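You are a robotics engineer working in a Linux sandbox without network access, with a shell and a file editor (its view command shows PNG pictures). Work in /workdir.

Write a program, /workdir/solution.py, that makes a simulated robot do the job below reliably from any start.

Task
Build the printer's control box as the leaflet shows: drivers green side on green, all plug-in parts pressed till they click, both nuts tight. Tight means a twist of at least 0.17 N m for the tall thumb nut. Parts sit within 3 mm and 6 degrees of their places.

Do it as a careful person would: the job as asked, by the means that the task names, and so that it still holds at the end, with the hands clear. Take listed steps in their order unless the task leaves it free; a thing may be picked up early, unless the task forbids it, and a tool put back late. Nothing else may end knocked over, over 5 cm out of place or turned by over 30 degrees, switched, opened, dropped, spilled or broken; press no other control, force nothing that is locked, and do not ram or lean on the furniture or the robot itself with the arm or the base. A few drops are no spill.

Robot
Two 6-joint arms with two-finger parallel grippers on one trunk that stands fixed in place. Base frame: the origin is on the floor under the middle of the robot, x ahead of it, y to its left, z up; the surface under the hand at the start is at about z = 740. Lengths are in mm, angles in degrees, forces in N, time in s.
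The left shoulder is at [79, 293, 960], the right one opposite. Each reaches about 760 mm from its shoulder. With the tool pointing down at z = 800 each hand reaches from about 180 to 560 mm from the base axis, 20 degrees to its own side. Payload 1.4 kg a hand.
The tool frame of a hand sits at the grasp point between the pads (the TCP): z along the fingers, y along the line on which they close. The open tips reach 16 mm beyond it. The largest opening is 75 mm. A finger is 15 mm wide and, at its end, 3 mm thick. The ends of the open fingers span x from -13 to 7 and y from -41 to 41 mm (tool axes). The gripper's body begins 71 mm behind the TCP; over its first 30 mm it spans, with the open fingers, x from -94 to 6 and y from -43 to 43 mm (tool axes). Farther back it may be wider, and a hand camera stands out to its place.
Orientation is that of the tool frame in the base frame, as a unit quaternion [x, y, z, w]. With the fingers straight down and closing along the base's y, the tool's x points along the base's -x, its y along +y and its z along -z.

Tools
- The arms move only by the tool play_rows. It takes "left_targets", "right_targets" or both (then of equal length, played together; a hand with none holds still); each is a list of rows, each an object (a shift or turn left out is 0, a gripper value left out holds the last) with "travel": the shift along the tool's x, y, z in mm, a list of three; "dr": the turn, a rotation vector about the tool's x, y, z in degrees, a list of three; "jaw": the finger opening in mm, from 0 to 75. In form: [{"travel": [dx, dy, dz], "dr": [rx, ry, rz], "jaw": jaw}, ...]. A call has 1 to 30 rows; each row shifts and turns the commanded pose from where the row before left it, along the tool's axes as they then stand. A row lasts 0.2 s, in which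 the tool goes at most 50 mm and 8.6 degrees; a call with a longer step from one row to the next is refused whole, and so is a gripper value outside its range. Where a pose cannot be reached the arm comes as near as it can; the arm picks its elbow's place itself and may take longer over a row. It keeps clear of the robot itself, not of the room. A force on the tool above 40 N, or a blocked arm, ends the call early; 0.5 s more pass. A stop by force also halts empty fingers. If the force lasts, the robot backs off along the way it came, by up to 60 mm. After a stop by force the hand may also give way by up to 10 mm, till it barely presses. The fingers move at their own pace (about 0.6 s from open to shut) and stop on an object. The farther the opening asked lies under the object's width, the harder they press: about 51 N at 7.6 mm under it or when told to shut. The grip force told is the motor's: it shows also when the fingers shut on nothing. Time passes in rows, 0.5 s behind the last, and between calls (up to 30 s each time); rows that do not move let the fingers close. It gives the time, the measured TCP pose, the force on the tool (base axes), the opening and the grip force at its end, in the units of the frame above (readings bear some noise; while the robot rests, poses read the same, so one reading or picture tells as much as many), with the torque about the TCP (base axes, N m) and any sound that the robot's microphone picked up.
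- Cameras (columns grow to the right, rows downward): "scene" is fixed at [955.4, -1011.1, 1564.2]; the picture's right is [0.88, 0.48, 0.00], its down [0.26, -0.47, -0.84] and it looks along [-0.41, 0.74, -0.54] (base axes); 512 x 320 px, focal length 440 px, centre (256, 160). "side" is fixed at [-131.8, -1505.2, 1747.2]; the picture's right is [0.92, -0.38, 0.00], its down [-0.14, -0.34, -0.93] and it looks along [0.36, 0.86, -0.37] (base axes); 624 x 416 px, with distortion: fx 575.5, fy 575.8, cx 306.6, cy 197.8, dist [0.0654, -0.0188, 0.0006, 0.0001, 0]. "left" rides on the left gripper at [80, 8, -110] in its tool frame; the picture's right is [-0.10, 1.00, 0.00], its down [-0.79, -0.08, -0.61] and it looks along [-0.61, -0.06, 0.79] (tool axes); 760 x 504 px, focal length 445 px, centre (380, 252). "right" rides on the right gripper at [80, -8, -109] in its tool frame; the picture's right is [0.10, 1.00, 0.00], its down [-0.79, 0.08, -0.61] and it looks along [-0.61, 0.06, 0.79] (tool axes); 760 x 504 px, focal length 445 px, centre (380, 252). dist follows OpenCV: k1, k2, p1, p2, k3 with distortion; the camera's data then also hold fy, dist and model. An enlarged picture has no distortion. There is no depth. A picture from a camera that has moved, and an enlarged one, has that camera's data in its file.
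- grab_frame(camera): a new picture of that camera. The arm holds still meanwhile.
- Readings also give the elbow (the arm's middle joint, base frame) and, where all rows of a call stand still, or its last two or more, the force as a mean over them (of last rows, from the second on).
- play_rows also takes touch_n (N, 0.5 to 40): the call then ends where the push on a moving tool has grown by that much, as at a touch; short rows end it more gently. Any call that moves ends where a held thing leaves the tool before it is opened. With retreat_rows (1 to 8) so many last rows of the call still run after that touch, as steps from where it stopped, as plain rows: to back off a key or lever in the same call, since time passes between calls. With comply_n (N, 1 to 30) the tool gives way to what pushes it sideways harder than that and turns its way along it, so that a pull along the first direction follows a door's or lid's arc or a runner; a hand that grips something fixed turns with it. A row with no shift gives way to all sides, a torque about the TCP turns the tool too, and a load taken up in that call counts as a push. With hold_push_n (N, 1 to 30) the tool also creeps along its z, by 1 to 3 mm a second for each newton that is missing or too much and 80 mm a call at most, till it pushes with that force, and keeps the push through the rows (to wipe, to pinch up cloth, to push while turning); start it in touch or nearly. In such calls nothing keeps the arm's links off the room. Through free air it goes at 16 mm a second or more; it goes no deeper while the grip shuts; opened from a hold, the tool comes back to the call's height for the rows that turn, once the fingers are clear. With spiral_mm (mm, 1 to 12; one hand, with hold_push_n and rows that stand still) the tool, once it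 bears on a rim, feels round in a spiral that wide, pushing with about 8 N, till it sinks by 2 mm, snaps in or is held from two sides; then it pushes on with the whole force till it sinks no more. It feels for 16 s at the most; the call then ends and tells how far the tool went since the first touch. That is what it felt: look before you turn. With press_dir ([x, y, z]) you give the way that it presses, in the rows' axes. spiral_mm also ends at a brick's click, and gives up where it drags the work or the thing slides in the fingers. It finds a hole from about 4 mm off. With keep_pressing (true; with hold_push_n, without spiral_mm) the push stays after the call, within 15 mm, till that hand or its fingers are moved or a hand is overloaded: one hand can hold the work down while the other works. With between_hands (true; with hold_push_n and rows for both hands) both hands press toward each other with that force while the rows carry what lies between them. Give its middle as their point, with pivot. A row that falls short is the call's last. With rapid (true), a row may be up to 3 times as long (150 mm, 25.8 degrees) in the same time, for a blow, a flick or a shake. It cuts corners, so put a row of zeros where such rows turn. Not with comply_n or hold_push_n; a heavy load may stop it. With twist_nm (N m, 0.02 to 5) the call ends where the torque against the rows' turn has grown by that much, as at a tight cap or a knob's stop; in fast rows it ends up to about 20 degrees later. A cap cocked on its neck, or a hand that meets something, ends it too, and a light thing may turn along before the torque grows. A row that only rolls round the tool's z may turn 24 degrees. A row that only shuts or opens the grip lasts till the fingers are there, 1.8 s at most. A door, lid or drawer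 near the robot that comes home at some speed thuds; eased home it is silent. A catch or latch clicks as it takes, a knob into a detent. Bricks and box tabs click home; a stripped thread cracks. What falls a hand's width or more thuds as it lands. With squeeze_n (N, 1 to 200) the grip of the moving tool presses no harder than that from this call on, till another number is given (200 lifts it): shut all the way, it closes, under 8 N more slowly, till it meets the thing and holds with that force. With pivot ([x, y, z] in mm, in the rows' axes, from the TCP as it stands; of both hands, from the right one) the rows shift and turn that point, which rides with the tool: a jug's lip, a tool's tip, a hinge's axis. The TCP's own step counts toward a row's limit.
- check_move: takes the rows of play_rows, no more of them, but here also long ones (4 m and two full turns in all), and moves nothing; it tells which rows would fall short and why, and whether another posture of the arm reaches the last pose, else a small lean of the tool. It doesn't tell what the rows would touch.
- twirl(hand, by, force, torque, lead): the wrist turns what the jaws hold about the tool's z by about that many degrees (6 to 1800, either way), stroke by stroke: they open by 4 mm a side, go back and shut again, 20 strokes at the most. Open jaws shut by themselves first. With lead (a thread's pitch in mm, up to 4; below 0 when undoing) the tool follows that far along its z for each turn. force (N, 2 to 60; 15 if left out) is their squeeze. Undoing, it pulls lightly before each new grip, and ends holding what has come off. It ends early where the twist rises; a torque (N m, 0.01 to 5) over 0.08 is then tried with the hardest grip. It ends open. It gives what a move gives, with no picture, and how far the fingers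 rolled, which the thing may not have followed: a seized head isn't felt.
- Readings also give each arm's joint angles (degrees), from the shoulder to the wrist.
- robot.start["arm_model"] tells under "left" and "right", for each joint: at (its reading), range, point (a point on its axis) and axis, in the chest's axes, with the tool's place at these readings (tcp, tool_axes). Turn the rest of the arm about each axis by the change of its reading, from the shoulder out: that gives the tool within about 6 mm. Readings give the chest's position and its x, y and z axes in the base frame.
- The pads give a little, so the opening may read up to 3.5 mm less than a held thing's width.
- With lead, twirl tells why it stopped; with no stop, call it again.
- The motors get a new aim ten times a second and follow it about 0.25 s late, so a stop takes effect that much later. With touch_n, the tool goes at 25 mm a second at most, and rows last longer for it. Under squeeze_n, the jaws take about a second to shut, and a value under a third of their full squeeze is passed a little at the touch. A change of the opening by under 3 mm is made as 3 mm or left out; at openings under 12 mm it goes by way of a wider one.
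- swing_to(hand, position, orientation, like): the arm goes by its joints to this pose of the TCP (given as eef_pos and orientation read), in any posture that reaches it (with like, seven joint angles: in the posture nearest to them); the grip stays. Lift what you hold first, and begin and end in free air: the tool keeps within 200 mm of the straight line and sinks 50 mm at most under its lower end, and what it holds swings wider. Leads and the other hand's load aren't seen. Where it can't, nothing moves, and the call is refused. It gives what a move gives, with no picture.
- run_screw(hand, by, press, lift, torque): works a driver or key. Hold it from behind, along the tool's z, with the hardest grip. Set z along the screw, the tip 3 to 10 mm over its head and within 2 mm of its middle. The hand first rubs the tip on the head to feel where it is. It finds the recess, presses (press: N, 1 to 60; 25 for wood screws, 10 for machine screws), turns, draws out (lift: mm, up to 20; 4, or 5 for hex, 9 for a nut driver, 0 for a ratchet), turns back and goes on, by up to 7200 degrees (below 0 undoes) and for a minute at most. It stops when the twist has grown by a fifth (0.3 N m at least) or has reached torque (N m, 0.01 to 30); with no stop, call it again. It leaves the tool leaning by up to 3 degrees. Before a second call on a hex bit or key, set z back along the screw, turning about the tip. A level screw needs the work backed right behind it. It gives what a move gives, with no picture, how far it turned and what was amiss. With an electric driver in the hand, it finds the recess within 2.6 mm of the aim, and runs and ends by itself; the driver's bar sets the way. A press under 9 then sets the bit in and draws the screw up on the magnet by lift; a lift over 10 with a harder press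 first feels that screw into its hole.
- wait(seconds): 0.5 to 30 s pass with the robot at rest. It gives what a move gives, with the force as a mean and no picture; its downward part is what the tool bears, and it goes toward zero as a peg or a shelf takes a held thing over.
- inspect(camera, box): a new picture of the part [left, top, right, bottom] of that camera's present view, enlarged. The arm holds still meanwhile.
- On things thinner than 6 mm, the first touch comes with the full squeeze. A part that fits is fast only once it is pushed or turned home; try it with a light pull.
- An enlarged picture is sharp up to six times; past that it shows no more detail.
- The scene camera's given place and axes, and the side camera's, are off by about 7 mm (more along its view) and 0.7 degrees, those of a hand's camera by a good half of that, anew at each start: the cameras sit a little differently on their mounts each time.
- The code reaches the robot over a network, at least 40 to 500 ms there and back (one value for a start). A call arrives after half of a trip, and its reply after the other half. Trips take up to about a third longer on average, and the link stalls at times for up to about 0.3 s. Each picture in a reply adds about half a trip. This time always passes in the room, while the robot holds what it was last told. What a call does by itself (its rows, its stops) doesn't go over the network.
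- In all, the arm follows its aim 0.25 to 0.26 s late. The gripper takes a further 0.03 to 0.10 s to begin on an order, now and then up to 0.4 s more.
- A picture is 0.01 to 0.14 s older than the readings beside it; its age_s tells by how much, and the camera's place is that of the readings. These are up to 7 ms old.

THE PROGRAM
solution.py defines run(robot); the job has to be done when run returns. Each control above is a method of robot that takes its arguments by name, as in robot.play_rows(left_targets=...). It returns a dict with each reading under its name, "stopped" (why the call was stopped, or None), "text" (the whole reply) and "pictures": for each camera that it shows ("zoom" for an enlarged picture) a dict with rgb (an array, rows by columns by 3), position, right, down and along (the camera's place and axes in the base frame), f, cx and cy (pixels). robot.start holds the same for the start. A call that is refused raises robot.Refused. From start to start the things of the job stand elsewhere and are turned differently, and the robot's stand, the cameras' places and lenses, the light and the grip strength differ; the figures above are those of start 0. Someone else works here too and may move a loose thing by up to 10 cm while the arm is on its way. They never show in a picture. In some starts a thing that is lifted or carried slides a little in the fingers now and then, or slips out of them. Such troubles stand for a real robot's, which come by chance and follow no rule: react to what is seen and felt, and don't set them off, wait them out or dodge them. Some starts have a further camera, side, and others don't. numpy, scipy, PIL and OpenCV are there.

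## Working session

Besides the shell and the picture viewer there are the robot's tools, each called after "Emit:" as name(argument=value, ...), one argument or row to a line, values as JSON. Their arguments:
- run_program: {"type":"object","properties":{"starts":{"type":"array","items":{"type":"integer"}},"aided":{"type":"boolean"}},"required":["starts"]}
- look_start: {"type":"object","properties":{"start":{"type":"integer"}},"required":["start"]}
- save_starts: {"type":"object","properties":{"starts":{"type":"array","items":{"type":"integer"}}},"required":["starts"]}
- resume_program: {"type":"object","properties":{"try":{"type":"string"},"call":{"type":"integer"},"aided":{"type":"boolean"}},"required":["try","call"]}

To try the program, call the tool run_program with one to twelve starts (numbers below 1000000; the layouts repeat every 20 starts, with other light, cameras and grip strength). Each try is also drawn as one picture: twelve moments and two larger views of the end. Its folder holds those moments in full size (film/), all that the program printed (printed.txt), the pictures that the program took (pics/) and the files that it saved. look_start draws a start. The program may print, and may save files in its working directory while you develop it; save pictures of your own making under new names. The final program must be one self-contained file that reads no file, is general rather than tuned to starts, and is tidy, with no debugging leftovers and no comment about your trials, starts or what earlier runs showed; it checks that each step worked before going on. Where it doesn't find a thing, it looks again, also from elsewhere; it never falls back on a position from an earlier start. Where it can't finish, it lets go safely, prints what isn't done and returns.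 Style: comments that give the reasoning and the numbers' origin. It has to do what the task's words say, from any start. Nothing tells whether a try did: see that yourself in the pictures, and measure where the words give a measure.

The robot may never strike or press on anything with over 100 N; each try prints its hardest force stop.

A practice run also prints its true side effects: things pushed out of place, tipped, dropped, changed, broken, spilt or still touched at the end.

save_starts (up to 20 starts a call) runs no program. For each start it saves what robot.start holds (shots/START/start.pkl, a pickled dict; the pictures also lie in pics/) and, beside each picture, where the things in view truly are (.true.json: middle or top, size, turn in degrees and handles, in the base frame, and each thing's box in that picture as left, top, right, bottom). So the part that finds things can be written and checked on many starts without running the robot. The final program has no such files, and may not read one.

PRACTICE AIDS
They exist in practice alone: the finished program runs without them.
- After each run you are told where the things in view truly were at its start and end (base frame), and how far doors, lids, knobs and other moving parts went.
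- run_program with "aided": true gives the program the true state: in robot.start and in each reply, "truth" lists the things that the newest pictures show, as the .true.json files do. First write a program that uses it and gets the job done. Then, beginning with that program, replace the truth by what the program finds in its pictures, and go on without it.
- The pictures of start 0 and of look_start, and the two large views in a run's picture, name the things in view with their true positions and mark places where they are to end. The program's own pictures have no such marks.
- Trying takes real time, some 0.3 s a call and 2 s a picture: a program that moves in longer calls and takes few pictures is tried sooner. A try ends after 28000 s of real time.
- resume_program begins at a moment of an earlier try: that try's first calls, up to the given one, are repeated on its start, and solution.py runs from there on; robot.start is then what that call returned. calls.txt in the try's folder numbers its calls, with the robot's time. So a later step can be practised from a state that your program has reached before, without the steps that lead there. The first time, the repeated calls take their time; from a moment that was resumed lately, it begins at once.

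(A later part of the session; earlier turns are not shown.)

View /workdir/v/scenes0.png

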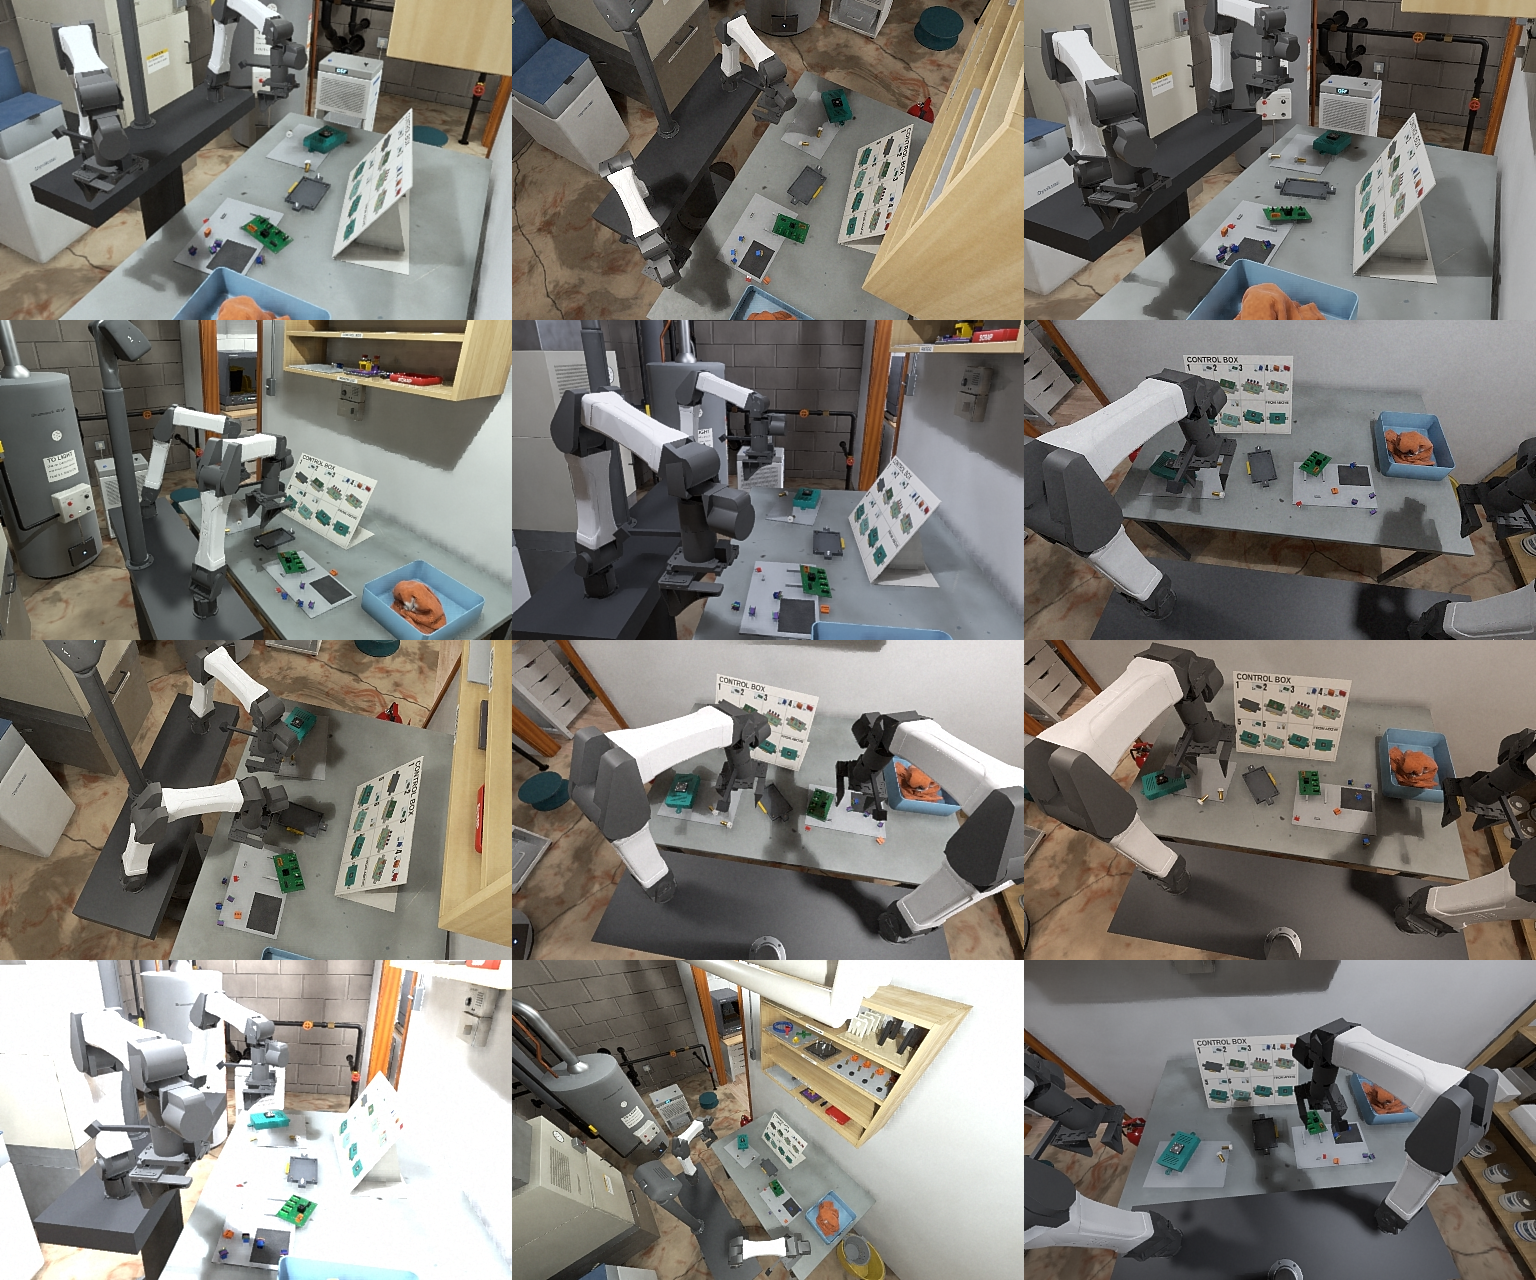

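```bash
cd /workdir; cat > lst.py <<'E'
import json,pickle,glob
def things(s):
    best={}
    d=json.load(open(f'shots/{s}/pics/000_scene.true.json'))
    return d['things']
if __name__=='__main__':
  for s in range(20):
    st=pickle.load(open(f'shots/{s}/start.pkl','rb'))
    print('---',s, st['left_eef_pos'], st['right_eef_pos'], st['pictures']['left']['f'], st['pictures']['right']['f'])
    for t in things(s):
        if 'size' not in t: print('   ',t); continue
        print('  ',t['name'][:14].ljust(14),*[int(x) for x in t['centre']],'yaw',int(t['yaw']),'tilt',t['tilt'],'z',*[int(x) for x in t['foot_top_z']], {k:v for k,v in t.items() if k not in('name','centre','size','yaw','tilt','foot_top_z','box')} or '')
E
python3 lst.py > all.txt; tail -n +29 all.txt
```

```text
    {'name': 'orange t-shirt', 'centre': [661.0, -472.0, 776.0], 'corners': [[561.0, -543.0, 748.0], [610.0, -573.0, 748.0], [778.0, -425.0, 752.0], [695.0, -373.0, 746.0]], 'top_z': 855.0, 'own_corners': [[665.0, -551.0, 745.0], [657.0, -479.0, 745.0], [759.0, -423.0, 745.0], [584.0, -527.0, 745.0]], 'lies_open': 0.21, 'neck': [683.0, -388.0, 749.0], 'box': [235, 311, 285, 320]}
   laundry bin    670 -475 782 yaw 0 tilt 0 z 740 825 
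--- 2 [279.5, 185.2, 1015.7] [285.6, -425.2, 958.0] 445.3 445.3
   controller cas 454 158 754 yaw -168 tilt 0 z 740 769 
   controller car 464 -9 762 yaw 37 tilt 11 z 740 784 
   fan hood       429 502 768 yaw 84 tilt 4 z 739 797 
   motor driver   475 -168 758 yaw 50 tilt 96 z 749 767 
   motor driver   396 -258 755 yaw 159 tilt 102 z 745 765 
   motor driver   385 -230 757 yaw -13 tilt 180 z 746 769 
   motor driver   408 -214 756 yaw -179 tilt 90 z 749 764 
   flat fuse      347 -121 749 yaw -12 tilt 90 z 746 751 
   terminal block 350 -163 757 yaw -87 tilt 0 z 746 767 
   tall thumb nut 271 316 753 yaw -165 tilt 93 z 740 766 
   tall thumb nut 370 321 756 yaw -39 tilt 81 z 738 773 
   fan hood board 362 412 743 yaw -87 tilt 0 z 740 746 
    {'name': 'orange t-shirt', 'centre': [611.0, -422.0, 776.0], 'corners': [[512.0, -492.0, 748.0], [560.0, -523.0, 748.0], [729.0, -374.0, 752.0], [646.0, -322.0, 746.0]], 'top_z': 855.0, 'own_corners': [[616.0, -501.0, 745.0], [607.0, -429.0, 745.0], [709.0, -372.0, 745.0], [534.0, -477.0, 745.0]], 'lies_open': 0.21, 'neck': [634.0, -338.0, 749.0], 'box': [210, 283, 302, 320]}
   circuit parts  408 -130 747 yaw -87 tilt 0 z 740 755 
   laundry bin    620 -425 782 yaw 0 tilt 0 z 740 825 
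--- 3 [309.4, 125.0, 985.2] [294.4, -157.0, 1005.4] 445.3 445.3
   controller cas 504 47 754 yaw -177 tilt 0 z 740 769 
   controller car 466 -130 764 yaw -107 tilt 0 z 755 773 
   fan hood       411 410 768 yaw 61 tilt 0 z 746 791 
   motor driver   421 -258 757 yaw -55 tilt 180 z 746 769 
   motor driver   366 -318 754 yaw -41 tilt 96 z 745 763 
   motor driver   392 -345 757 yaw 118 tilt 180 z 746 769 
   motor driver   349 -259 748 yaw -123 tilt 96 z 739 757 
   flat fuse      346 -223 743 yaw 80 tilt 90 z 740 745 
   terminal block 569 -249 745 yaw 94 tilt 90 z 740 751 
   tall thumb nut 344 191 753 yaw 162 tilt 93 z 740 766 
   tall thumb nut 431 224 756 yaw 116 tilt 81 z 738 773 
   circuit parts  460 -230 747 yaw -90 tilt 0 z 740 755 
   fan hood board 441 321 743 yaw -90 tilt 0 z 740 746 
--- 4 [309.5, 245.0, 958.0] [291.4, -411.8, 955.7] 445.3 445.3
   controller cas 600 153 754 yaw 88 tilt 0 z 740 769 
   controller car 549 -67 759 yaw -84 tilt 13 z 740 777 
   fan hood       529 503 768 yaw -101 tilt 0 z 746 791 
   motor driver   448 -149 755 yaw 164 tilt 104 z 745 765 
   motor driver   389 -218 757 yaw -1 tilt 180 z 746 769 
   motor driver   448 -229 757 yaw 6 tilt 180 z 746 769 
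   motor driver   343 -194 748 yaw -108 tilt 96 z 739 757 
   flat fuse      380 -32 749 yaw 109 tilt 90 z 746 751 
   terminal block 570 -180 745 yaw 177 tilt 90 z 740 751 
   tall thumb nut 469 311 756 yaw 70 tilt 81 z 741 771 
   tall thumb nut 422 546 756 yaw -146 tilt 81 z 741 771 
   fan hood board 485 447 743 yaw -101 tilt 0 z 740 746 
   circuit parts  460 -130 747 yaw -90 tilt 0 z 740 755 
    {'name': 'orange t-shirt', 'centre': [661.0, -422.0, 776.0], 'corners': [[562.0, -492.0, 748.0], [610.0, -523.0, 748.0], [779.0, -374.0, 752.0], [696.0, -322.0, 746.0]], 'top_z': 855.0, 'own_corners': [[666.0, -501.0, 745.0], [657.0, -429.0, 745.0], [759.0, -372.0, 745.0], [584.0, -477.0, 745.0]], 'lies_open': 0.21, 'neck': [684.0, -338.0, 749.0]}
   laundry bin    670 -425 782 yaw 0 tilt 0 z 740 825 
--- 5 [322.6, 227.0, 992.5] [281.4, -431.2, 956.4] 445.3 445.3
   controller cas 574 154 754 yaw -162 tilt 0 z 740 769 
   controller car 611 -59 760 yaw -29 tilt 9 z 740 780 
   fan hood       519 481 768 yaw -105 tilt 0 z 746 791 
   motor driver   420 -262 751 yaw -148 tilt 180 z 740 763 
   motor driver   449 -199 757 yaw 161 tilt 180 z 746 769 
   motor driver   481 -263 757 yaw -149 tilt 180 z 746 769 
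   motor driver   610 -204 758 yaw 104 tilt 96 z 749 767 
   flat fuse      422 -8 749 yaw 121 tilt 90 z 746 751 
   terminal block 489 -133 751 yaw -166 tilt 90 z 746 757 
   tall thumb nut 560 311 756 yaw 28 tilt 81 z 738 773 
   tall thumb nut 427 286 752 yaw -7 tilt 90 z 737 768 
   fan hood board 499 433 743 yaw -87 tilt 0 z 740 746 
   circuit parts  525 -128 747 yaw -87 tilt 0 z 740 755 
--- 6 [305.4, 133.4, 994.6] [322.4, -86.0, 958.4] 445.3 445.3
   controller cas 484 93 754 yaw -6 tilt 0 z 740 769 
   controller car 494 -106 760 yaw -61 tilt 10 z 740 780 
   fan hood       381 476 768 yaw 73 tilt 0 z 746 791 
   motor driver   330 -322 757 yaw -83 tilt 180 z 746 769 
   motor driver   299 -192 750 yaw 2 tilt 104 z 737 762 
   motor driver   308 -271 751 yaw -162 tilt 92 z 739 762 
   motor driver   338 -243 757 yaw -102 tilt 180 z 746 769 
   flat fuse      335 -171 749 yaw -68 tilt 90 z 746 751 
   terminal block 374 -284 751 yaw -168 tilt 90 z 746 757 
   tall thumb nut 355 300 756 yaw 56 tilt 81 z 741 771 
   tall thumb nut 402 322 756 yaw 104 tilt 81 z 741 771 
   circuit parts  409 -175 747 yaw -88 tilt 0 z 740 755 
   fan hood board 419 410 743 yaw -81 tilt 0 z 740 746 
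--- 7 [309.6, 124.5, 958.4] [347.6, -186.5, 958.5] 445.3 445.3
   controller cas 442 55 754 yaw -139 tilt 0 z 740 769 
   controller car 454 -135 763 yaw -15 tilt 6 z 746 780 
   fan hood       430 415 768 yaw 4 tilt 0 z 746 791 
   motor driver   436 -312 757 yaw -33 tilt 180 z 746 769 
   motor driver   488 -270 758 yaw -87 tilt 96 z 749 767 
   motor driver   450 -248 757 yaw 24 tilt 180 z 746 769 
   motor driver   401 -359 757 yaw -114 tilt 180 z 746 769 
   flat fuse      348 -93 743 yaw 69 tilt 90 z 740 745 
   terminal block 341 -357 748 yaw -140 tilt 100 z 740 756 
   tall thumb nut 316 211 756 yaw 15 tilt 81 z 738 773 
   tall thumb nut 365 275 756 yaw 110 tilt 81 z 738 773 
   circuit parts  453 -235 747 yaw -92 tilt 0 z 740 755 
   fan hood board 408 337 743 yaw -91 tilt 0 z 740 746 
--- 8 [313.6, 241.0, 1030.4] [291.3, -413.3, 956.3] 445.3 445.3
   controller cas 465 158 754 yaw 36 tilt 0 z 740 769 
   controller car 498 -27 760 yaw -172 tilt 10 z 740 780 
   fan hood       410 529 768 yaw 123 tilt 0 z 746 791 
   motor driver   284 -242 748 yaw -169 tilt 96 z 739 757 
   motor driver   522 -190 750 yaw -3 tilt 104 z 737 762 
   motor driver   511 -255 752 yaw 27 tilt 123 z 739 765 
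   motor driver   459 -217 758 yaw -168 tilt 96 z 749 767 
   flat fuse      340 2 749 yaw -103 tilt 90 z 746 751 
   terminal block 387 -139 751 yaw -52 tilt 90 z 746 757 
   tall thumb nut 392 300 756 yaw 139 tilt 81 z 738 773 
   tall thumb nut 363 361 752 yaw -123 tilt 92 z 737 768 
    {'name': 'orange t-shirt', 'centre': [611.0, -422.0, 776.0], 'corners': [[511.0, -493.0, 748.0], [560.0, -523.0, 748.0], [728.0, -375.0, 752.0], [645.0, -323.0, 746.0]], 'top_z': 855.0, 'own_corners': [[615.0, -501.0, 745.0], [607.0, -429.0, 745.0], [709.0, -373.0, 745.0], [534.0, -477.0, 745.0]], 'lies_open': 0.21, 'neck': [633.0, -338.0, 749.0], 'box': [365, 106, 415, 149]}
   circuit parts  410 -130 747 yaw -90 tilt 0 z 740 755 
   fan hood board 466 430 743 yaw -92 tilt 0 z 740 746 
   laundry bin    620 -425 782 yaw 0 tilt 0 z 740 825 
--- 9 [315.0, 109.7, 957.3] [249.5, -476.6, 1018.4] 445.3 445.3
   controller cas 510 50 754 yaw -90 tilt 0 z 740 769 
   controller car 507 -164 758 yaw 70 tilt 8 z 740 777 
   fan hood       356 392 768 yaw 25 tilt 0 z 746 791 
   motor driver   385 -301 757 yaw 100 tilt 180 z 746 769 
   motor driver   424 -315 758 yaw -91 tilt 96 z 749 767 
   motor driver   485 -344 758 yaw 102 tilt 96 z 749 767 
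   motor driver   341 -362 757 yaw -53 tilt 180 z 746 769 
   flat fuse      324 -72 746 yaw -130 tilt 100 z 740 753 
   terminal block 338 -292 751 yaw -105 tilt 90 z 746 757 
   tall thumb nut 320 235 754 yaw -162 tilt 70 z 735 772 
   tall thumb nut 471 260 756 yaw 81 tilt 81 z 738 773 
   fan hood board 418 350 743 yaw -86 tilt 0 z 740 746 
   circuit parts  410 -230 747 yaw -90 tilt 0 z 740 755 
   control box le 733 155 873 yaw -86 tilt 0 z 740 1005 
    {'name': 'orange t-shirt', 'centre': [611.0, -522.0, 776.0], 'corners': [[511.0, -593.0, 748.0], [560.0, -623.0, 748.0], [728.0, -475.0, 752.0], [645.0, -423.0, 746.0]], 'top_z': 855.0, 'own_corners': [[615.0, -601.0, 745.0], [607.0, -529.0, 745.0], [709.0, -473.0, 745.0], [534.0, -577.0, 745.0]], 'lies_open': 0.21, 'neck': [633.0, -438.0, 749.0]}
--- 10 [260.3, 463.1, 994.8] [259.6, -459.8, 1016.6] 445.3 445.3
   controller cas 610 100 754 yaw -90 tilt 0 z 740 769 
   controller car 551 -80 764 yaw -95 tilt 0 z 755 773 
   fan hood       573 449 768 yaw 61 tilt 0 z 746 791 
   motor driver   464 -226 757 yaw -160 tilt 180 z 746 769 
   motor driver   591 -317 758 yaw 137 tilt 96 z 749 767 
   motor driver   400 -195 751 yaw -180 tilt 180 z 740 763 
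   motor driver   541 -268 758 yaw 163 tilt 96 z 749 767 
   flat fuse      476 -34 749 yaw -114 tilt 90 z 746 751 
   terminal block 457 -307 751 yaw 94 tilt 90 z 746 757 
   tall thumb nut 453 342 756 yaw 69 tilt 81 z 741 771 
   tall thumb nut 556 250 756 yaw -158 tilt 81 z 741 771 
   fan hood board 512 378 743 yaw -82 tilt 0 z 740 746 
--- 11 [272.7, 442.9, 1011.1] [307.8, -128.3, 999.9] 445.3 445.3
   controller cas 434 34 754 yaw 4 tilt 0 z 740 769 
   controller car 470 -180 757 yaw 12 tilt 8 z 740 775 
   fan hood       376 378 768 yaw -23 tilt 0 z 746 791 
   motor driver   292 -353 757 yaw 174 tilt 180 z 746 769 
   motor driver   386 -263 758 yaw 36 tilt 96 z 749 767 
   motor driver   420 -317 758 yaw -131 tilt 96 z 749 767 
   motor driver   284 -376 757 yaw -79 tilt 180 z 746 769 
   flat fuse      304 -198 749 yaw 171 tilt 90 z 746 751 
   terminal block 282 -236 751 yaw -15 tilt 90 z 746 757 
   tall thumb nut 336 213 756 yaw -90 tilt 81 z 738 773 
   tall thumb nut 378 192 752 yaw 180 tilt 90 z 737 768 
   circuit parts  360 -230 747 yaw -90 tilt 0 z 740 755 
   fan hood board 328 339 743 yaw -95 tilt 0 z 740 746 
--- 12 [318.3, 98.8, 958.3] [253.6, -97.7, 1004.4] 445.3 445.3
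   controller cas 370 44 754 yaw 140 tilt 0 z 740 769 
   controller car 399 -205 759 yaw 71 tilt 11 z 740 778 
   fan hood       240 397 768 yaw 54 tilt 0 z 746 791 
   motor driver   259 -317 754 yaw -139 tilt 96 z 745 763 
   motor driver   205 -243 750 yaw -179 tilt 100 z 738 763 
   motor driver   348 -340 758 yaw 90 tilt 96 z 749 767 
   motor driver   293 -308 755 yaw -170 tilt 98 z 744 766 
   flat fuse      268 -372 749 yaw -128 tilt 90 z 746 751 
   terminal block 283 -260 751 yaw 130 tilt 90 z 746 757 
   tall thumb nut 363 177 754 yaw -108 tilt 70 z 735 772 
   tall thumb nut 374 273 756 yaw -167 tilt 81 z 741 771 
   circuit parts  310 -230 747 yaw -90 tilt 0 z 740 755 
   fan hood board 314 334 743 yaw -93 tilt 0 z 740 746 
   control box le 651 83 873 yaw -83 tilt 0 z 740 1005 
--- 13 [286.1, 171.4, 991.0] [263.7, -69.6, 981.9] 445.3 445.3
   controller cas 391 101 754 yaw 33 tilt 0 z 740 769 
   controller car 419 -131 757 yaw -46 tilt 8 z 740 775 
   fan hood       371 417 768 yaw -138 tilt 0 z 746 791 
   motor driver   235 -318 757 yaw -139 tilt 180 z 746 769 
   motor driver   278 -297 757 yaw 117 tilt 180 z 746 769 
   motor driver   174 -211 748 yaw 149 tilt 96 z 739 757 
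   motor driver   330 -292 758 yaw -91 tilt 96 z 749 767 
   flat fuse      206 -121 746 yaw 1 tilt 90 z 740 751 
   terminal block 234 -269 751 yaw 166 tilt 90 z 746 757 
   tall thumb nut 204 214 750 yaw 52 tilt 81 z 732 767 
   tall thumb nut 223 396 753 yaw -109 tilt 92 z 736 769 
   circuit parts  310 -180 747 yaw -90 tilt 0 z 740 755 
   fan hood board 314 406 743 yaw -82 tilt 0 z 740 746 
   control box le 643 130 873 yaw -92 tilt 0 z 740 1005 
--- 14 [307.1, 129.2, 1006.6] [352.9, -176.6, 958.4] 445.3 445.3
   controller cas 465 36 754 yaw -26 tilt 0 z 740 769 
   controller car 460 -157 758 yaw 158 tilt 8 z 740 775 
   fan hood       301 407 768 yaw 62 tilt 0 z 746 791 
   motor driver   242 -284 750 yaw -167 tilt 104 z 737 762 
   motor driver   268 -344 757 yaw -147 tilt 180 z 746 769 
   motor driver   332 -327 757 yaw 104 tilt 180 z 746 769 
   motor driver   422 -244 756 yaw 101 tilt 99 z 744 768 
   flat fuse      299 -96 749 yaw 114 tilt 90 z 746 751 
   terminal block 316 -293 751 yaw 114 tilt 90 z 746 757 
   tall thumb nut 424 274 756 yaw -133 tilt 81 z 741 771 
   tall thumb nut 320 231 756 yaw -143 tilt 79 z 740 771 
   circuit parts  360 -230 747 yaw -90 tilt 0 z 740 755 
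   fan hood board 392 321 743 yaw -82 tilt 0 z 740 746 
   control box le 701 133 873 yaw -92 tilt 0 z 740 1005 
    {'name': 'orange t-shirt', 'centre': [561.0, -522.0, 776.0], 'corners': [[461.0, -593.0, 748.0], [510.0, -623.0, 748.0], [678.0, -475.0, 752.0], [595.0, -423.0, 746.0]], 'top_z': 855.0, 'own_corners': [[565.0, -601.0, 745.0], [557.0, -529.0, 745.0], [659.0, -473.0, 745.0], [484.0, -577.0, 745.0]], 'lies_open': 0.21, 'neck': [583.0, -438.0, 749.0], 'box': [340, 274, 404, 320]}
--- 15 [280.3, 182.9, 1015.1] [314.2, -113.2, 958.3] 445.3 445.3
   controller cas 353 97 754 yaw -27 tilt 0 z 740 769 
   controller car 410 -91 760 yaw 50 tilt 9 z 740 779 
   fan hood       301 490 768 yaw -57 tilt 0 z 746 791 
   motor driver   265 -177 757 yaw 171 tilt 180 z 746 769 
   motor driver   436 -218 750 yaw -29 tilt 104 z 737 762 
   motor driver   350 -195 757 yaw 43 tilt 114 z 745 768 
   motor driver   247 -298 757 yaw -163 tilt 180 z 746 769 
   flat fuse      279 -150 749 yaw -21 tilt 90 z 746 751 
   terminal block 229 -277 751 yaw 21 tilt 90 z 746 757 
   tall thumb nut 353 257 756 yaw -67 tilt 81 z 738 773 
   tall thumb nut 246 331 754 yaw 98 tilt 75 z 735 774 
   circuit parts  315 -178 747 yaw -91 tilt 0 z 740 755 
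   fan hood board 337 390 743 yaw -91 tilt 0 z 740 746 
   control box le 639 169 873 yaw -100 tilt 0 z 740 1005 
--- 16 [290.9, 414.3, 979.2] [364.4, -210.9, 958.1] 445.3 445.3
   controller cas 485 -2 754 yaw -76 tilt 0 z 740 769 
   controller car 475 -204 757 yaw 109 tilt 11 z 740 773 
   fan hood       270 358 768 yaw 142 tilt 0 z 746 791 
   motor driver   302 -397 757 yaw -78 tilt 180 z 746 769 
   motor driver   253 -298 753 yaw -14 tilt 150 z 739 767 
   motor driver   300 -293 757 yaw 85 tilt 180 z 746 769 
   motor driver   353 -395 757 yaw -174 tilt 114 z 745 768 
   flat fuse      312 -188 749 yaw -117 tilt 90 z 746 751 
   terminal block 253 -380 748 yaw -162 tilt 90 z 740 757 
   tall thumb nut 424 199 756 yaw 144 tilt 81 z 741 771 
   tall thumb nut 368 158 753 yaw -51 tilt 93 z 740 766 
   circuit parts  360 -280 747 yaw -90 tilt 0 z 740 755 
   fan hood board 357 310 743 yaw -90 tilt 0 z 740 746 
   control box le 673 -19 873 yaw -90 tilt 0 z 740 1005 
--- 17 [307.0, 135.5, 988.6] [305.0, -136.9, 958.1] 445.3 445.3
   controller cas 463 103 754 yaw -36 tilt 0 z 740 769 
   controller car 488 -88 763 yaw -29 tilt 8 z 745 782 
   fan hood       452 418 768 yaw 41 tilt 0 z 746 791 
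   motor driver   441 -250 758 yaw -169 tilt 96 z 749 767 
   motor driver   397 -197 757 yaw 66 tilt 180 z 746 769 
   motor driver   388 -312 756 yaw -173 tilt 99 z 744 767 
   motor driver   345 -236 757 yaw 19 tilt 180 z 746 769 
   flat fuse      382 -173 749 yaw -151 tilt 90 z 746 751 
   terminal block 383 -264 751 yaw -84 tilt 90 z 746 757 
   tall thumb nut 313 297 753 yaw 130 tilt 92 z 736 769 
   tall thumb nut 328 243 755 yaw -70 tilt 77 z 739 771 
   circuit parts  413 -179 747 yaw -95 tilt 0 z 740 755 
   fan hood board 383 399 743 yaw -77 tilt 0 z 740 746 
--- 18 [324.7, 221.1, 957.7] [294.8, -402.9, 955.0] 445.3 445.3
   controller cas 560 200 754 yaw -90 tilt 0 z 740 769 
   controller car 536 14 762 yaw 34 tilt 10 z 740 784 
   fan hood       500 598 768 yaw 21 tilt 0 z 746 791 
   motor driver   530 -83 754 yaw 152 tilt 96 z 745 763 
   motor driver   543 -150 758 yaw -103 tilt 96 z 749 767 
   motor driver   481 -152 758 yaw -169 tilt 96 z 749 767 
   motor driver   571 -230 750 yaw -17 tilt 104 z 737 762 
   flat fuse      396 8 749 yaw 170 tilt 90 z 746 751 
   terminal block 438 -155 751 yaw -49 tilt 90 z 746 757 
   tall thumb nut 534 404 756 yaw -86 tilt 81 z 741 771 
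   tall thumb nut 350 468 750 yaw 164 tilt 82 z 730 769 
   fan hood board 473 511 743 yaw -96 tilt 0 z 740 746 
   circuit parts  460 -80 747 yaw -90 tilt 0 z 740 755 
    {'name': 'orange t-shirt', 'centre': [661.0, -372.0, 776.0], 'corners': [[562.0, -442.0, 748.0], [610.0, -473.0, 748.0], [778.0, -324.0, 752.0], [696.0, -272.0, 746.0]], 'top_z': 855.0, 'own_corners': [[666.0, -451.0, 745.0], [657.0, -379.0, 745.0], [759.0, -322.0, 745.0], [584.0, -427.0, 745.0]], 'lies_open': 0.21, 'neck': [684.0, -288.0, 749.0], 'box': [213, 297, 279, 320]}
   laundry bin    670 -375 782 yaw 0 tilt 0 z 740 825 
--- 19 [283.6, 178.4, 1009.2] [321.5, -89.4, 959.4] 445.3 445.3
   controller cas 449 147 754 yaw 9 tilt 0 z 740 769 
   controller car 472 -64 764 yaw -66 tilt 0 z 755 773 
   fan hood       311 480 768 yaw -101 tilt 0 z 746 791 
   motor driver   469 -176 758 yaw 173 tilt 96 z 749 767 
   motor driver   338 -251 757 yaw -70 tilt 180 z 746 769 
   motor driver   380 -224 757 yaw -54 tilt 180 z 746 769 
   motor driver   425 -244 758 yaw 159 tilt 96 z 749 767 
   flat fuse      347 -18 749 yaw -13 tilt 90 z 746 751 
   terminal block 510 -170 750 yaw 90 tilt 117 z 740 760 
   tall thumb nut 467 380 756 yaw -53 tilt 81 z 741 771 
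   tall thumb nut 437 295 755 yaw -91 tilt 78 z 739 771 
   circuit parts  410 -130 747 yaw -90 tilt 0 z 740 755 
   fan hood board 391 435 743 yaw -91 tilt 0 z 740 746 
```

```bash
cd /workdir; cat > solution.py <<'E'
import numpy as np, pickle
from scipy.spatial.transform import Rotation as Rot
from PIL import Image
DOWN=np.array([[-1,0,0],[0,1,0],[0,0,-1.]]).T
def Rz(a): return Rot.from_euler('z',a,degrees=True).as_matrix()
def Ry(a): return Rot.from_euler('y',a,degrees=True).as_matrix()
def run(robot):
    S={'r':robot.start}
    def pose(h):
        r=S['r']; return np.array(r[h+'_eef_pos']),Rot.from_quat(r[h+'_orientation']).as_matrix()
    def goto(h,p,R,jaw=None):
        p0,R0=pose(h)
        rv=Rot.from_matrix(R0.T@R).as_rotvec(degrees=True)
        n=int(max(1,np.ceil(np.linalg.norm(p-p0)/40),np.ceil(np.linalg.norm(rv)/8)))
        rows=[]
        for i in range(n):
            Ri=R0@Rot.from_rotvec(rv*i/n,degrees=True).as_matrix()
            rows.append({'travel':list(Ri.T@(np.array(p)-p0)/n),'dr':list(rv/n)})
            if jaw is not None: rows[-1]['jaw']=jaw
        S['r']=robot.play_rows(**{h+'_targets':rows})
        p1,R1=pose(h)
        print(h,'err',np.round(p1-p,1),np.round(Rot.from_matrix(R1@R.T).as_rotvec(degrees=True),1),S['r']['stopped'],S['r']['time_s'],list(S['r']['pictures']))
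    T={t['name']:t for t in robot.start['truth']}
    print(robot.start['truth'])
    goto('left',np.array([480,120,1000.]),Ry(-35)@DOWN)
    print(S['r']['text'])
    r=robot.grab_frame(camera='left')
    print(r['text']); print(r['truth'])
    for box in ([130,0,380,166],[380,0,630,166],[130,130,380,296],[380,130,630,296]):
        r=robot.inspect(camera='left',box=box)
    print(r['text']); print({k:(v if k!='rgb' else v.shape) for k,v in r['pictures']['zoom'].items()})
    print(robot.check_move(left_targets=[{'travel':[0,0,600]}]))
E
```

```text
(no output)
```

Emit:
run_program(
  starts=[0],
  aided=true,
)

```text
start 0: the program ran to its end; ended at 3 s after 7 calls; force stops 0; side effects: none; picture: runs/002_start0/film.png
truly, at the start (base frame, mm): controller case middle [560.0, 50.0, 754.0], turned -90.0 degrees; controller card middle [543.0, -188.0, 760.0], turned -13.0 degrees; fan hood middle [494.0, 377.0, 768.0], turned -105.0 degrees; motor driver middle [449.0, -290.0, 757.0], turned -75.0 degrees; motor driver middle [406.0, -347.0, 757.0], turned -7.0 degrees; motor driver middle [450.0, -318.0, 757.0], turned 61.0 degrees; motor driver middle [572.0, -282.0, 748.0], turned -150.0 degrees; flat fuse middle [362.0, -220.0, 749.0], turned -52.0 degrees; terminal block middle [401.0, -269.0, 757.0], turned -86.0 degrees; tall thumb nut middle [506.0, 180.0, 754.0], turned -73.0 degrees; tall thumb nut middle [353.0, 366.0, 756.0], turned 106.0 degrees; fan hood board middle [439.0, 330.0, 743.0], turned -90.0 degrees; circuit parts board middle [459.0, -235.0, 747.0], turned -86.0 degrees
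truly, at the end (base frame, mm): controller case middle [560.0, 50.0, 754.0], turned -90.0 degrees; controller card middle [543.0, -188.0, 760.0], turned -13.0 degrees; fan hood middle [494.0, 377.0, 768.0], turned -105.0 degrees; motor driver middle [449.0, -290.0, 757.0], turned -75.0 degrees; motor driver middle [406.0, -347.0, 757.0], turned -7.0 degrees; motor driver middle [450.0, -318.0, 757.0], turned 61.0 degrees; motor driver middle [572.0, -282.0, 748.0], turned -150.0 degrees; flat fuse middle [362.0, -220.0, 749.0], turned -52.0 degrees; terminal block middle [401.0, -269.0, 757.0], turned -86.0 degrees; tall thumb nut middle [506.0, 180.0, 754.0], turned -73.0 degrees; tall thumb nut middle [353.0, 366.0, 756.0], turned 106.0 degrees; fan hood board middle [439.0, 330.0, 743.0], turned -90.0 degrees; control box leaflet middle [780.0, 43.0, 873.0], turned -78.0 degrees; circuit parts board middle [459.0, -235.0, 747.0], turned -86.0 degrees
[ 0.9513, -0.0559, -0.3033]), 'f': 1352.0, 'cx': 0.5, 'cy': 370.4, 'age_s': 0.032, 'rgb': (504, 760, 3)}
{'stopped': None, 'text': 'left hand would fall short: row 1 (row 1: the arm is stretched; short by 272.0 mm and 0.0 degrees; no clear posture reaches the last pose from here)', 'left hand would fall short': 'row 1 (row 1: the arm is stretched; short by 272.0 mm and 0.0 degrees; no clear posture reaches the last pose from here)', 'truth': [{'name': 'controller case', 'centre': [560.0, 50.0, 754.0], 'size': [196.0, 105.0, 29.0], 'yaw': -90.0, 'tilt': 0, 'foot_top_z': [740.0, 769.0]}, {'name': 'controller card', 'centre': [543.0, -188.0, 760.0], 'size': [128.0, 80.0, 18.0], 'yaw': -13.0, 'tilt': 9, 'foot_top_z': [740.0, 780.0]}, {'name': 'fan hood', 'centre': [494.0, 377.0, 768.0], 'size': [194.0, 96.0, 45.0], 'yaw':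 -105.0, 'tilt': 0, 'foot_top_z': [746.0, 791.0]}, {'name': 'motor driver', 'centre': [449.0, -290.0, 757.0], 'size': [16.0, 20.0, 23.0], 'yaw': -75.0, 'tilt': 180, 'foot_top_z': [746.0, 769.0]}, {'name': 'motor driver', 'centre': [406.0, -347.0, 757.0], 'size': [16.0, 20.0, 23.0], 'yaw': -7.0, 'tilt': 180, 'foot_top_z': [746.0, 769.0]}, {'name': 'motor driver', 'centre': [450.0, -318.0, 757.0], 'size': [16.0, 20.0, 23.0], 'yaw': 61.0, 'tilt': 180, 'foot_top_z': [746.0, 769.0]}, {'name': 'motor driver', 'centre': [572.0, -282.0, 748.0], 'size': [16.0, 20.0, 23.0], 'yaw': -150.0, 'tilt': 96, 'foot_top_z': [739.0, 757.0]}, {'name': 'flat fuse', 'centre': [362.0, -220.0, 749.0], 'size': [19.0, 5.0, 19.0], 'yaw': -52.0, 'tilt': 114, 'foot_top_z': [740.0, 758.0]}, {'name': 'terminal block', 'centre': [401.0, -269.0, 757.0], 'size': [22.0, 11.0, 22.0], 'yaw': -86.0, 'tilt': 0, 'foot_top_z': [746.0, 767.0]}, {'name': 'tall thumb nut', 'centre': [506.0, 180.0, 754.0], 'size': [24.0, 24.0, 42.0], 'yaw': -73.0, 'tilt': 70, 'foot_top_z': [735.0, 772.0]}, {'name': 'tall thumb nut', 'centre': [353.0, 366.0, 756.0], 'size': [24.0, 24.0, 42.0], 'yaw': 106.0, 'tilt': 81, 'foot_top_z': [741.0, 771.0]}, {'name': 'fan hood board', 'centre': [439.0, 330.0, 743.0], 'size': [300.0, 190.0, 6.0], 'yaw': -90.0, 'tilt': 0, 'foot_top_z': [740.0, 746.0]}, {'name': 'control box leaflet', 'centre': [780.0, 43.0, 873.0], 'size': [420.0, 193.0, 265.0], 'yaw': -78.0, 'tilt': 0, 'foot_top_z': [740.0, 1005.0]}, {'name': 'circuit parts board', 'centre': [459.0, -235.0, 747.0], 'size': [300.0, 190.0, 15.0], 'yaw': -86.0, 'tilt': 0, 'foot_top_z': [740.0, 755.0]}], 'pictures': {}}
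```

```bash
cd /workdir; ls -R runs/002_start0; cut -c1-400 runs/002_start0/printed.txt; cat runs/002_start0/calls.txt
```

```text
runs/002_start0:
calls.txt
film
film.png
pics
printed.txt
solution.py

runs/002_start0/film:
00_0s.png
01_0s.png
02_0s.png
03_0s.png
04_0s.png
05_0s.png
06_3s.png
07_3s.png
08_3s.png
09_3s.png
10_3s.png
11_3s.png

runs/002_start0/pics:
000_left.json
000_left.png
000_right.json
000_right.png
000_scene.json
000_scene.png
000_side.json
000_side.png
002_left.json
002_left.png
003_zoom.json
003_zoom.png
004_zoom.json
004_zoom.png
005_zoom.json
005_zoom.png
006_zoom.json
006_zoom.png
[{'name': 'controller case', 'centre': [560.0, 50.0, 754.0], 'size': [196.0, 105.0, 29.0], 'yaw': -90.0, 'tilt': 0, 'foot_top_z': [740.0, 769.0]}, {'name': 'controller card', 'centre': [543.0, -188.0, 760.0], 'size': [128.0, 80.0, 18.0], 'yaw': -13.0, 'tilt': 9, 'foot_top_z': [740.0, 780.0]}, {'name': 'fan hood', 'centre': [494.0, 377.0, 768.0], 'size': [194.0, 96.0, 45.0], 'yaw': -105.0, 'tilt': 
left err [-1.8  0.4 -1.1] [-0.1  0.4  0.2] None 1.6 []
time_s: 1.6
left_eef_pos: [478.2, 120.4, 998.9]
left_orientation: [-0.002, 0.955, 0.0, 0.297]
left_contact_force: [0.5, -0.4, 0.0]
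left_ft_torque: [-0.01, 0.06, 0.01]
left_grip_width: 75.0
left_grasp_force: 0.1
left_joint angles: [26.5, 20.3, 0.0, 79.8, 48.2, 104.8, 22.5]
left_elbow: [160.1, 250.1, 1208.0]
right_eef_pos: [258.3, -466.5, 981.9]
right_orientation: [0.003, 1.0, -0.005, -0.001]
right_contact_force: [0.4, 0.4, -0.4]
right_ft_torque: [0.01, -0.01, 0.01]
right_grip_width: 75.0
right_grasp_force: 0.0
right_joint angles: [-34.2, 4.5, 0.0, 99.5, 75.7, 90.6, -33.9]
right_elbow: [94.0, -323.1, 1222.9]
left joints allow a turn about the tool's z of: [140.0, -90.0]
chest position: [-0.3, -0.0, 960.1]
chest axes: [[1.0, 0.0, 0.0], [0.0, 1.0, 0.0], [0.0, 0.0, 1.0]]
taken
[{'name': 'controller case', 'centre': [560.0, 50.0, 754.0], 'size': [196.0, 105.0, 29.0], 'yaw': -90.0, 'tilt': 0, 'foot_top_z': [740.0, 769.0]}, {'name': 'controller card', 'centre': [543.0, -188.0, 760.0], 'size': [128.0, 80.0, 18.0], 'yaw': -13.0, 'tilt': 9, 'foot_top_z': [740.0, 780.0]}, {'name': 'fan hood', 'centre': [494.0, 377.0, 768.0], 'size': [194.0, 96.0, 45.0], 'yaw': -105.0, 'tilt': 
3.04 times; it has an f, cx and cy of its own
{'position': array([ 350.5,  127.1, 1042. ]), 'right': array([0.0752, 0.9958, 0.0524]), 'down': array([ 0.2991, -0.0726,  0.9514]), 'along': array([ 0.9513, -0.0559, -0.3033]), 'f': 1352.0, 'cx': 0.5, 'cy': 370.4, 'age_s': 0.032, 'rgb': (504, 760, 3)}
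{'stopped': None, 'text': 'left hand would fall short: row 1 (row 1: the arm is stretched; short by 272.0 mm and 0.0 degrees; no clear posture reaches the last pose from here)', 'left hand would fall short': 'row 1 (row 1: the arm is stretched; short by 272.0 mm and 0.0 degrees; no clear posture reaches the last pose from here)', 'truth': [{'name': 'controller case', 'centre': [560.0, 50.0, 754.0]
1 1.6 s play_rows
2 1.7 s grab_frame
3 1.9 s inspect
4 2.0 s inspect
5 2.2 s inspect
6 2.5 s inspect
7 2.7 s check_move
```

View /workdir/runs/002_start0/pics/002_left.png

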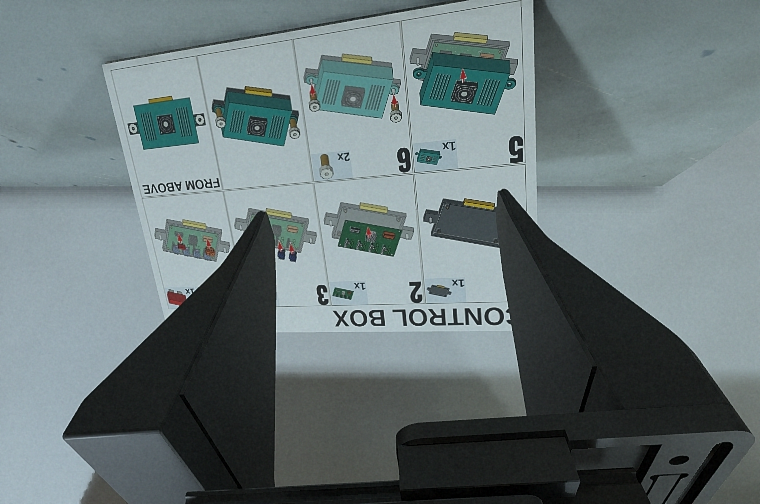

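```bash
cd /workdir; cat > solution.py <<'E'
import numpy as np, pickle
from scipy.spatial.transform import Rotation as Rot
from PIL import Image
DOWN=np.array([[-1,0,0],[0,1,0],[0,0,-1.]]).T
def Rz(a): return Rot.from_euler('z',a,degrees=True).as_matrix()
def Ry(a): return Rot.from_euler('y',a,degrees=True).as_matrix()
def run(robot):
    S={'r':robot.start}
    def pose(h):
        r=S['r']; return np.array(r[h+'_eef_pos']),Rot.from_quat(r[h+'_orientation']).as_matrix()
    def goto(h,p,R,jaw=None):
        p0,R0=pose(h)
        rv=Rot.from_matrix(R0.T@R).as_rotvec(degrees=True)
        n=int(max(1,np.ceil(np.linalg.norm(p-p0)/40),np.ceil(np.linalg.norm(rv)/8)))
        rows=[]
        for i in range(n):
            Ri=R0@Rot.from_rotvec(rv*i/n,degrees=True).as_matrix()
            rows.append({'travel':list(Ri.T@(np.array(p)-p0)/n),'dr':list(rv/n)})
            if jaw is not None: rows[-1]['jaw']=jaw
        S['r']=robot.play_rows(**{h+'_targets':rows})
        p1,R1=pose(h)
        print(h,'err',np.round(p1-p,1),np.round(Rot.from_matrix(R1@R.T).as_rotvec(degrees=True),1),S['r']['stopped'],S['r']['time_s'],list(S['r']['pictures']))
    goto('left',np.array([560,80,1030.]),Ry(-42)@DOWN)
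    r=robot.grab_frame(camera='left')
    for y in (0,84,168):
      for x in (100,226,352,478):
        r=robot.inspect(camera='left',box=[x,y,x+150,y+100])
    goto('left',np.array([590,50,830.]),Ry(0)@DOWN)
    r=robot.grab_frame(camera='left')
    goto('left',np.array([600,50,830.]),Ry(20)@DOWN)
    r=robot.grab_frame(camera='left')
    goto('left',np.array([400,200,950.]),Ry(0)@DOWN)
    goto('right',np.array([560,-190,830.]),Ry(20)@DOWN)
    r=robot.grab_frame(camera='right')
    goto('right',np.array([450,-300,820.]),Ry(0)@DOWN)
    r=robot.grab_frame(camera='right')
    goto('right',np.array([400,-240,810.]),Ry(0)@DOWN)
    r=robot.grab_frame(camera='right')
    goto('right',np.array([580,-282,800.]),Ry(0)@DOWN)
    r=robot.grab_frame(camera='right')
    goto('left',np.array([500,370,850.]),Ry(10)@DOWN)
    r=robot.grab_frame(camera='left')
    goto('left',np.array([510,180,820.]),Ry(0)@DOWN)
    r=robot.grab_frame(camera='left')
E
```

```text
(no output)
```

Emit:
run_program(
  starts=[0],
)

```text
start 0: the program ran to its end; ended at 18 s after 31 calls; force stops 0; side effects: none; picture: runs/003_start0/film.png
truly, at the start (base frame, mm): controller case middle [560.0, 50.0, 754.0], turned -90.0 degrees; controller card middle [543.0, -188.0, 760.0], turned -13.0 degrees; fan hood middle [494.0, 377.0, 768.0], turned -105.0 degrees; motor driver middle [449.0, -290.0, 757.0], turned -75.0 degrees; motor driver middle [406.0, -347.0, 757.0], turned -7.0 degrees; motor driver middle [450.0, -318.0, 757.0], turned 61.0 degrees; motor driver middle [572.0, -282.0, 748.0], turned -150.0 degrees; flat fuse middle [362.0, -220.0, 749.0], turned -52.0 degrees; terminal block middle [401.0, -269.0, 757.0], turned -86.0 degrees; tall thumb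 nut middle [506.0, 180.0, 754.0], turned -73.0 degrees; tall thumb nut middle [353.0, 366.0, 756.0], turned 106.0 degrees; fan hood board middle [439.0, 330.0, 743.0], turned -90.0 degrees; circuit parts board middle [459.0, -235.0, 747.0], turned -86.0 degrees
truly, at the end (base frame, mm): controller case middle [560.0, 50.0, 754.0], turned -90.0 degrees; controller card middle [543.0, -188.0, 760.0], turned -13.0 degrees; fan hood middle [494.0, 377.0, 768.0], turned -105.0 degrees; motor driver middle [449.0, -290.0, 757.0], turned -75.0 degrees; motor driver middle [406.0, -347.0, 757.0], turned -7.0 degrees; motor driver middle [450.0, -318.0, 757.0], turned 61.0 degrees; motor driver middle [572.0, -282.0, 748.0], turned -150.0 degrees; terminal block middle [401.0, -269.0, 757.0], turned -86.0 degrees; tall thumb nut middle [506.0, 180.0, 754.0], turned -73.0 degrees; tall thumb nut middle [353.0, 366.0, 756.0], turned 106.0 degrees; circuit parts board middle [459.0, -235.0, 747.0], turned -86.0 degrees; fan hood board middle [439.0, 330.0, 743.0], turned -90.0 degrees; orange t-shirt middle [661.0, -522.0, 776.0], its own corners (two of the hem, then the upper outer ends) [[665.0, -601.0, 745.0], [657.0, -529.0, 745.0], [759.0, -473.0, 745.0], [584.0, -577.0, 745.0]], the middle of its top edge [683.0, -438.0, 749.0], 21% lying open; laundry bin middle [670.0, -525.0, 782.0], turned 0.0 degrees; control box leaflet middle [780.0, 43.0, 873.0], turned -78.0 degrees
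left err [-1.  -0.3 -1.2] [-0.5  0.5  0.3] None 1.8 []
left err [-24.1  21.9 151.6] [  0.5 -32.6  -0.2] None 5.0 []
left err [-34.5  22.3 149.8] [ -0.  -52.2  -0.2] None 6.0 []
left err [-0.6  0.9  1. ] [0.1 0.  0.5] None 7.9 []
right err [-106.7  -93.4   50.9] [-0.4 -7.9  0.3] None 10.1 []
right err [-2.2  2.4  1.4] [ 0.   0.8 -0.6] None 11.2 []
right err [-1.  -2.7 -0.5] [0.2 0.2 0.2] None 12.4 []
right err [-33.3   3.7   5.1] [ 0.2 -0.6 -0.3] None 14.2 []
left err [-13.5 -20.6  11.1] [-0.  -1.5 -0.1] None 16.2 []
left err [1.7 1.8 1.9] [-0.1  0.5 -0.6] None 18.0 []
```

```bash
cd /workdir; ls runs/003_start0/pics/*.png; python3 -c "
from PIL import Image
import glob
fs=sorted(glob.glob('runs/003_start0/pics/*zoom.png'))
W=Image.new('RGB',(760*4,504*3))
for i,f in enumerate(fs):
    W.paste(Image.open(f),((i%4)*760,(i//4)*504))
W=W.rotate(180).resize((1900,945),Image.LANCZOS); W.save('v/a.png')
"
```

```text
runs/003_start0/pics/000_left.png
runs/003_start0/pics/000_right.png
runs/003_start0/pics/000_scene.png
runs/003_start0/pics/000_side.png
runs/003_start0/pics/002_left.png
runs/003_start0/pics/003_zoom.png
runs/003_start0/pics/004_zoom.png
runs/003_start0/pics/005_zoom.png
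runs/003_start0/pics/006_zoom.png
runs/003_start0/pics/007_zoom.png
runs/003_start0/pics/008_zoom.png
runs/003_start0/pics/009_zoom.png
runs/003_start0/pics/010_zoom.png
runs/003_start0/pics/011_zoom.png
runs/003_start0/pics/012_zoom.png
runs/003_start0/pics/013_zoom.png
runs/003_start0/pics/014_zoom.png
runs/003_start0/pics/016_left.png
runs/003_start0/pics/019_left.png
runs/003_start0/pics/023_right.png
runs/003_start0/pics/025_right.png
runs/003_start0/pics/027_right.png
runs/003_start0/pics/029_right.png
runs/003_start0/pics/032_left.png
runs/003_start0/pics/034_left.png
```

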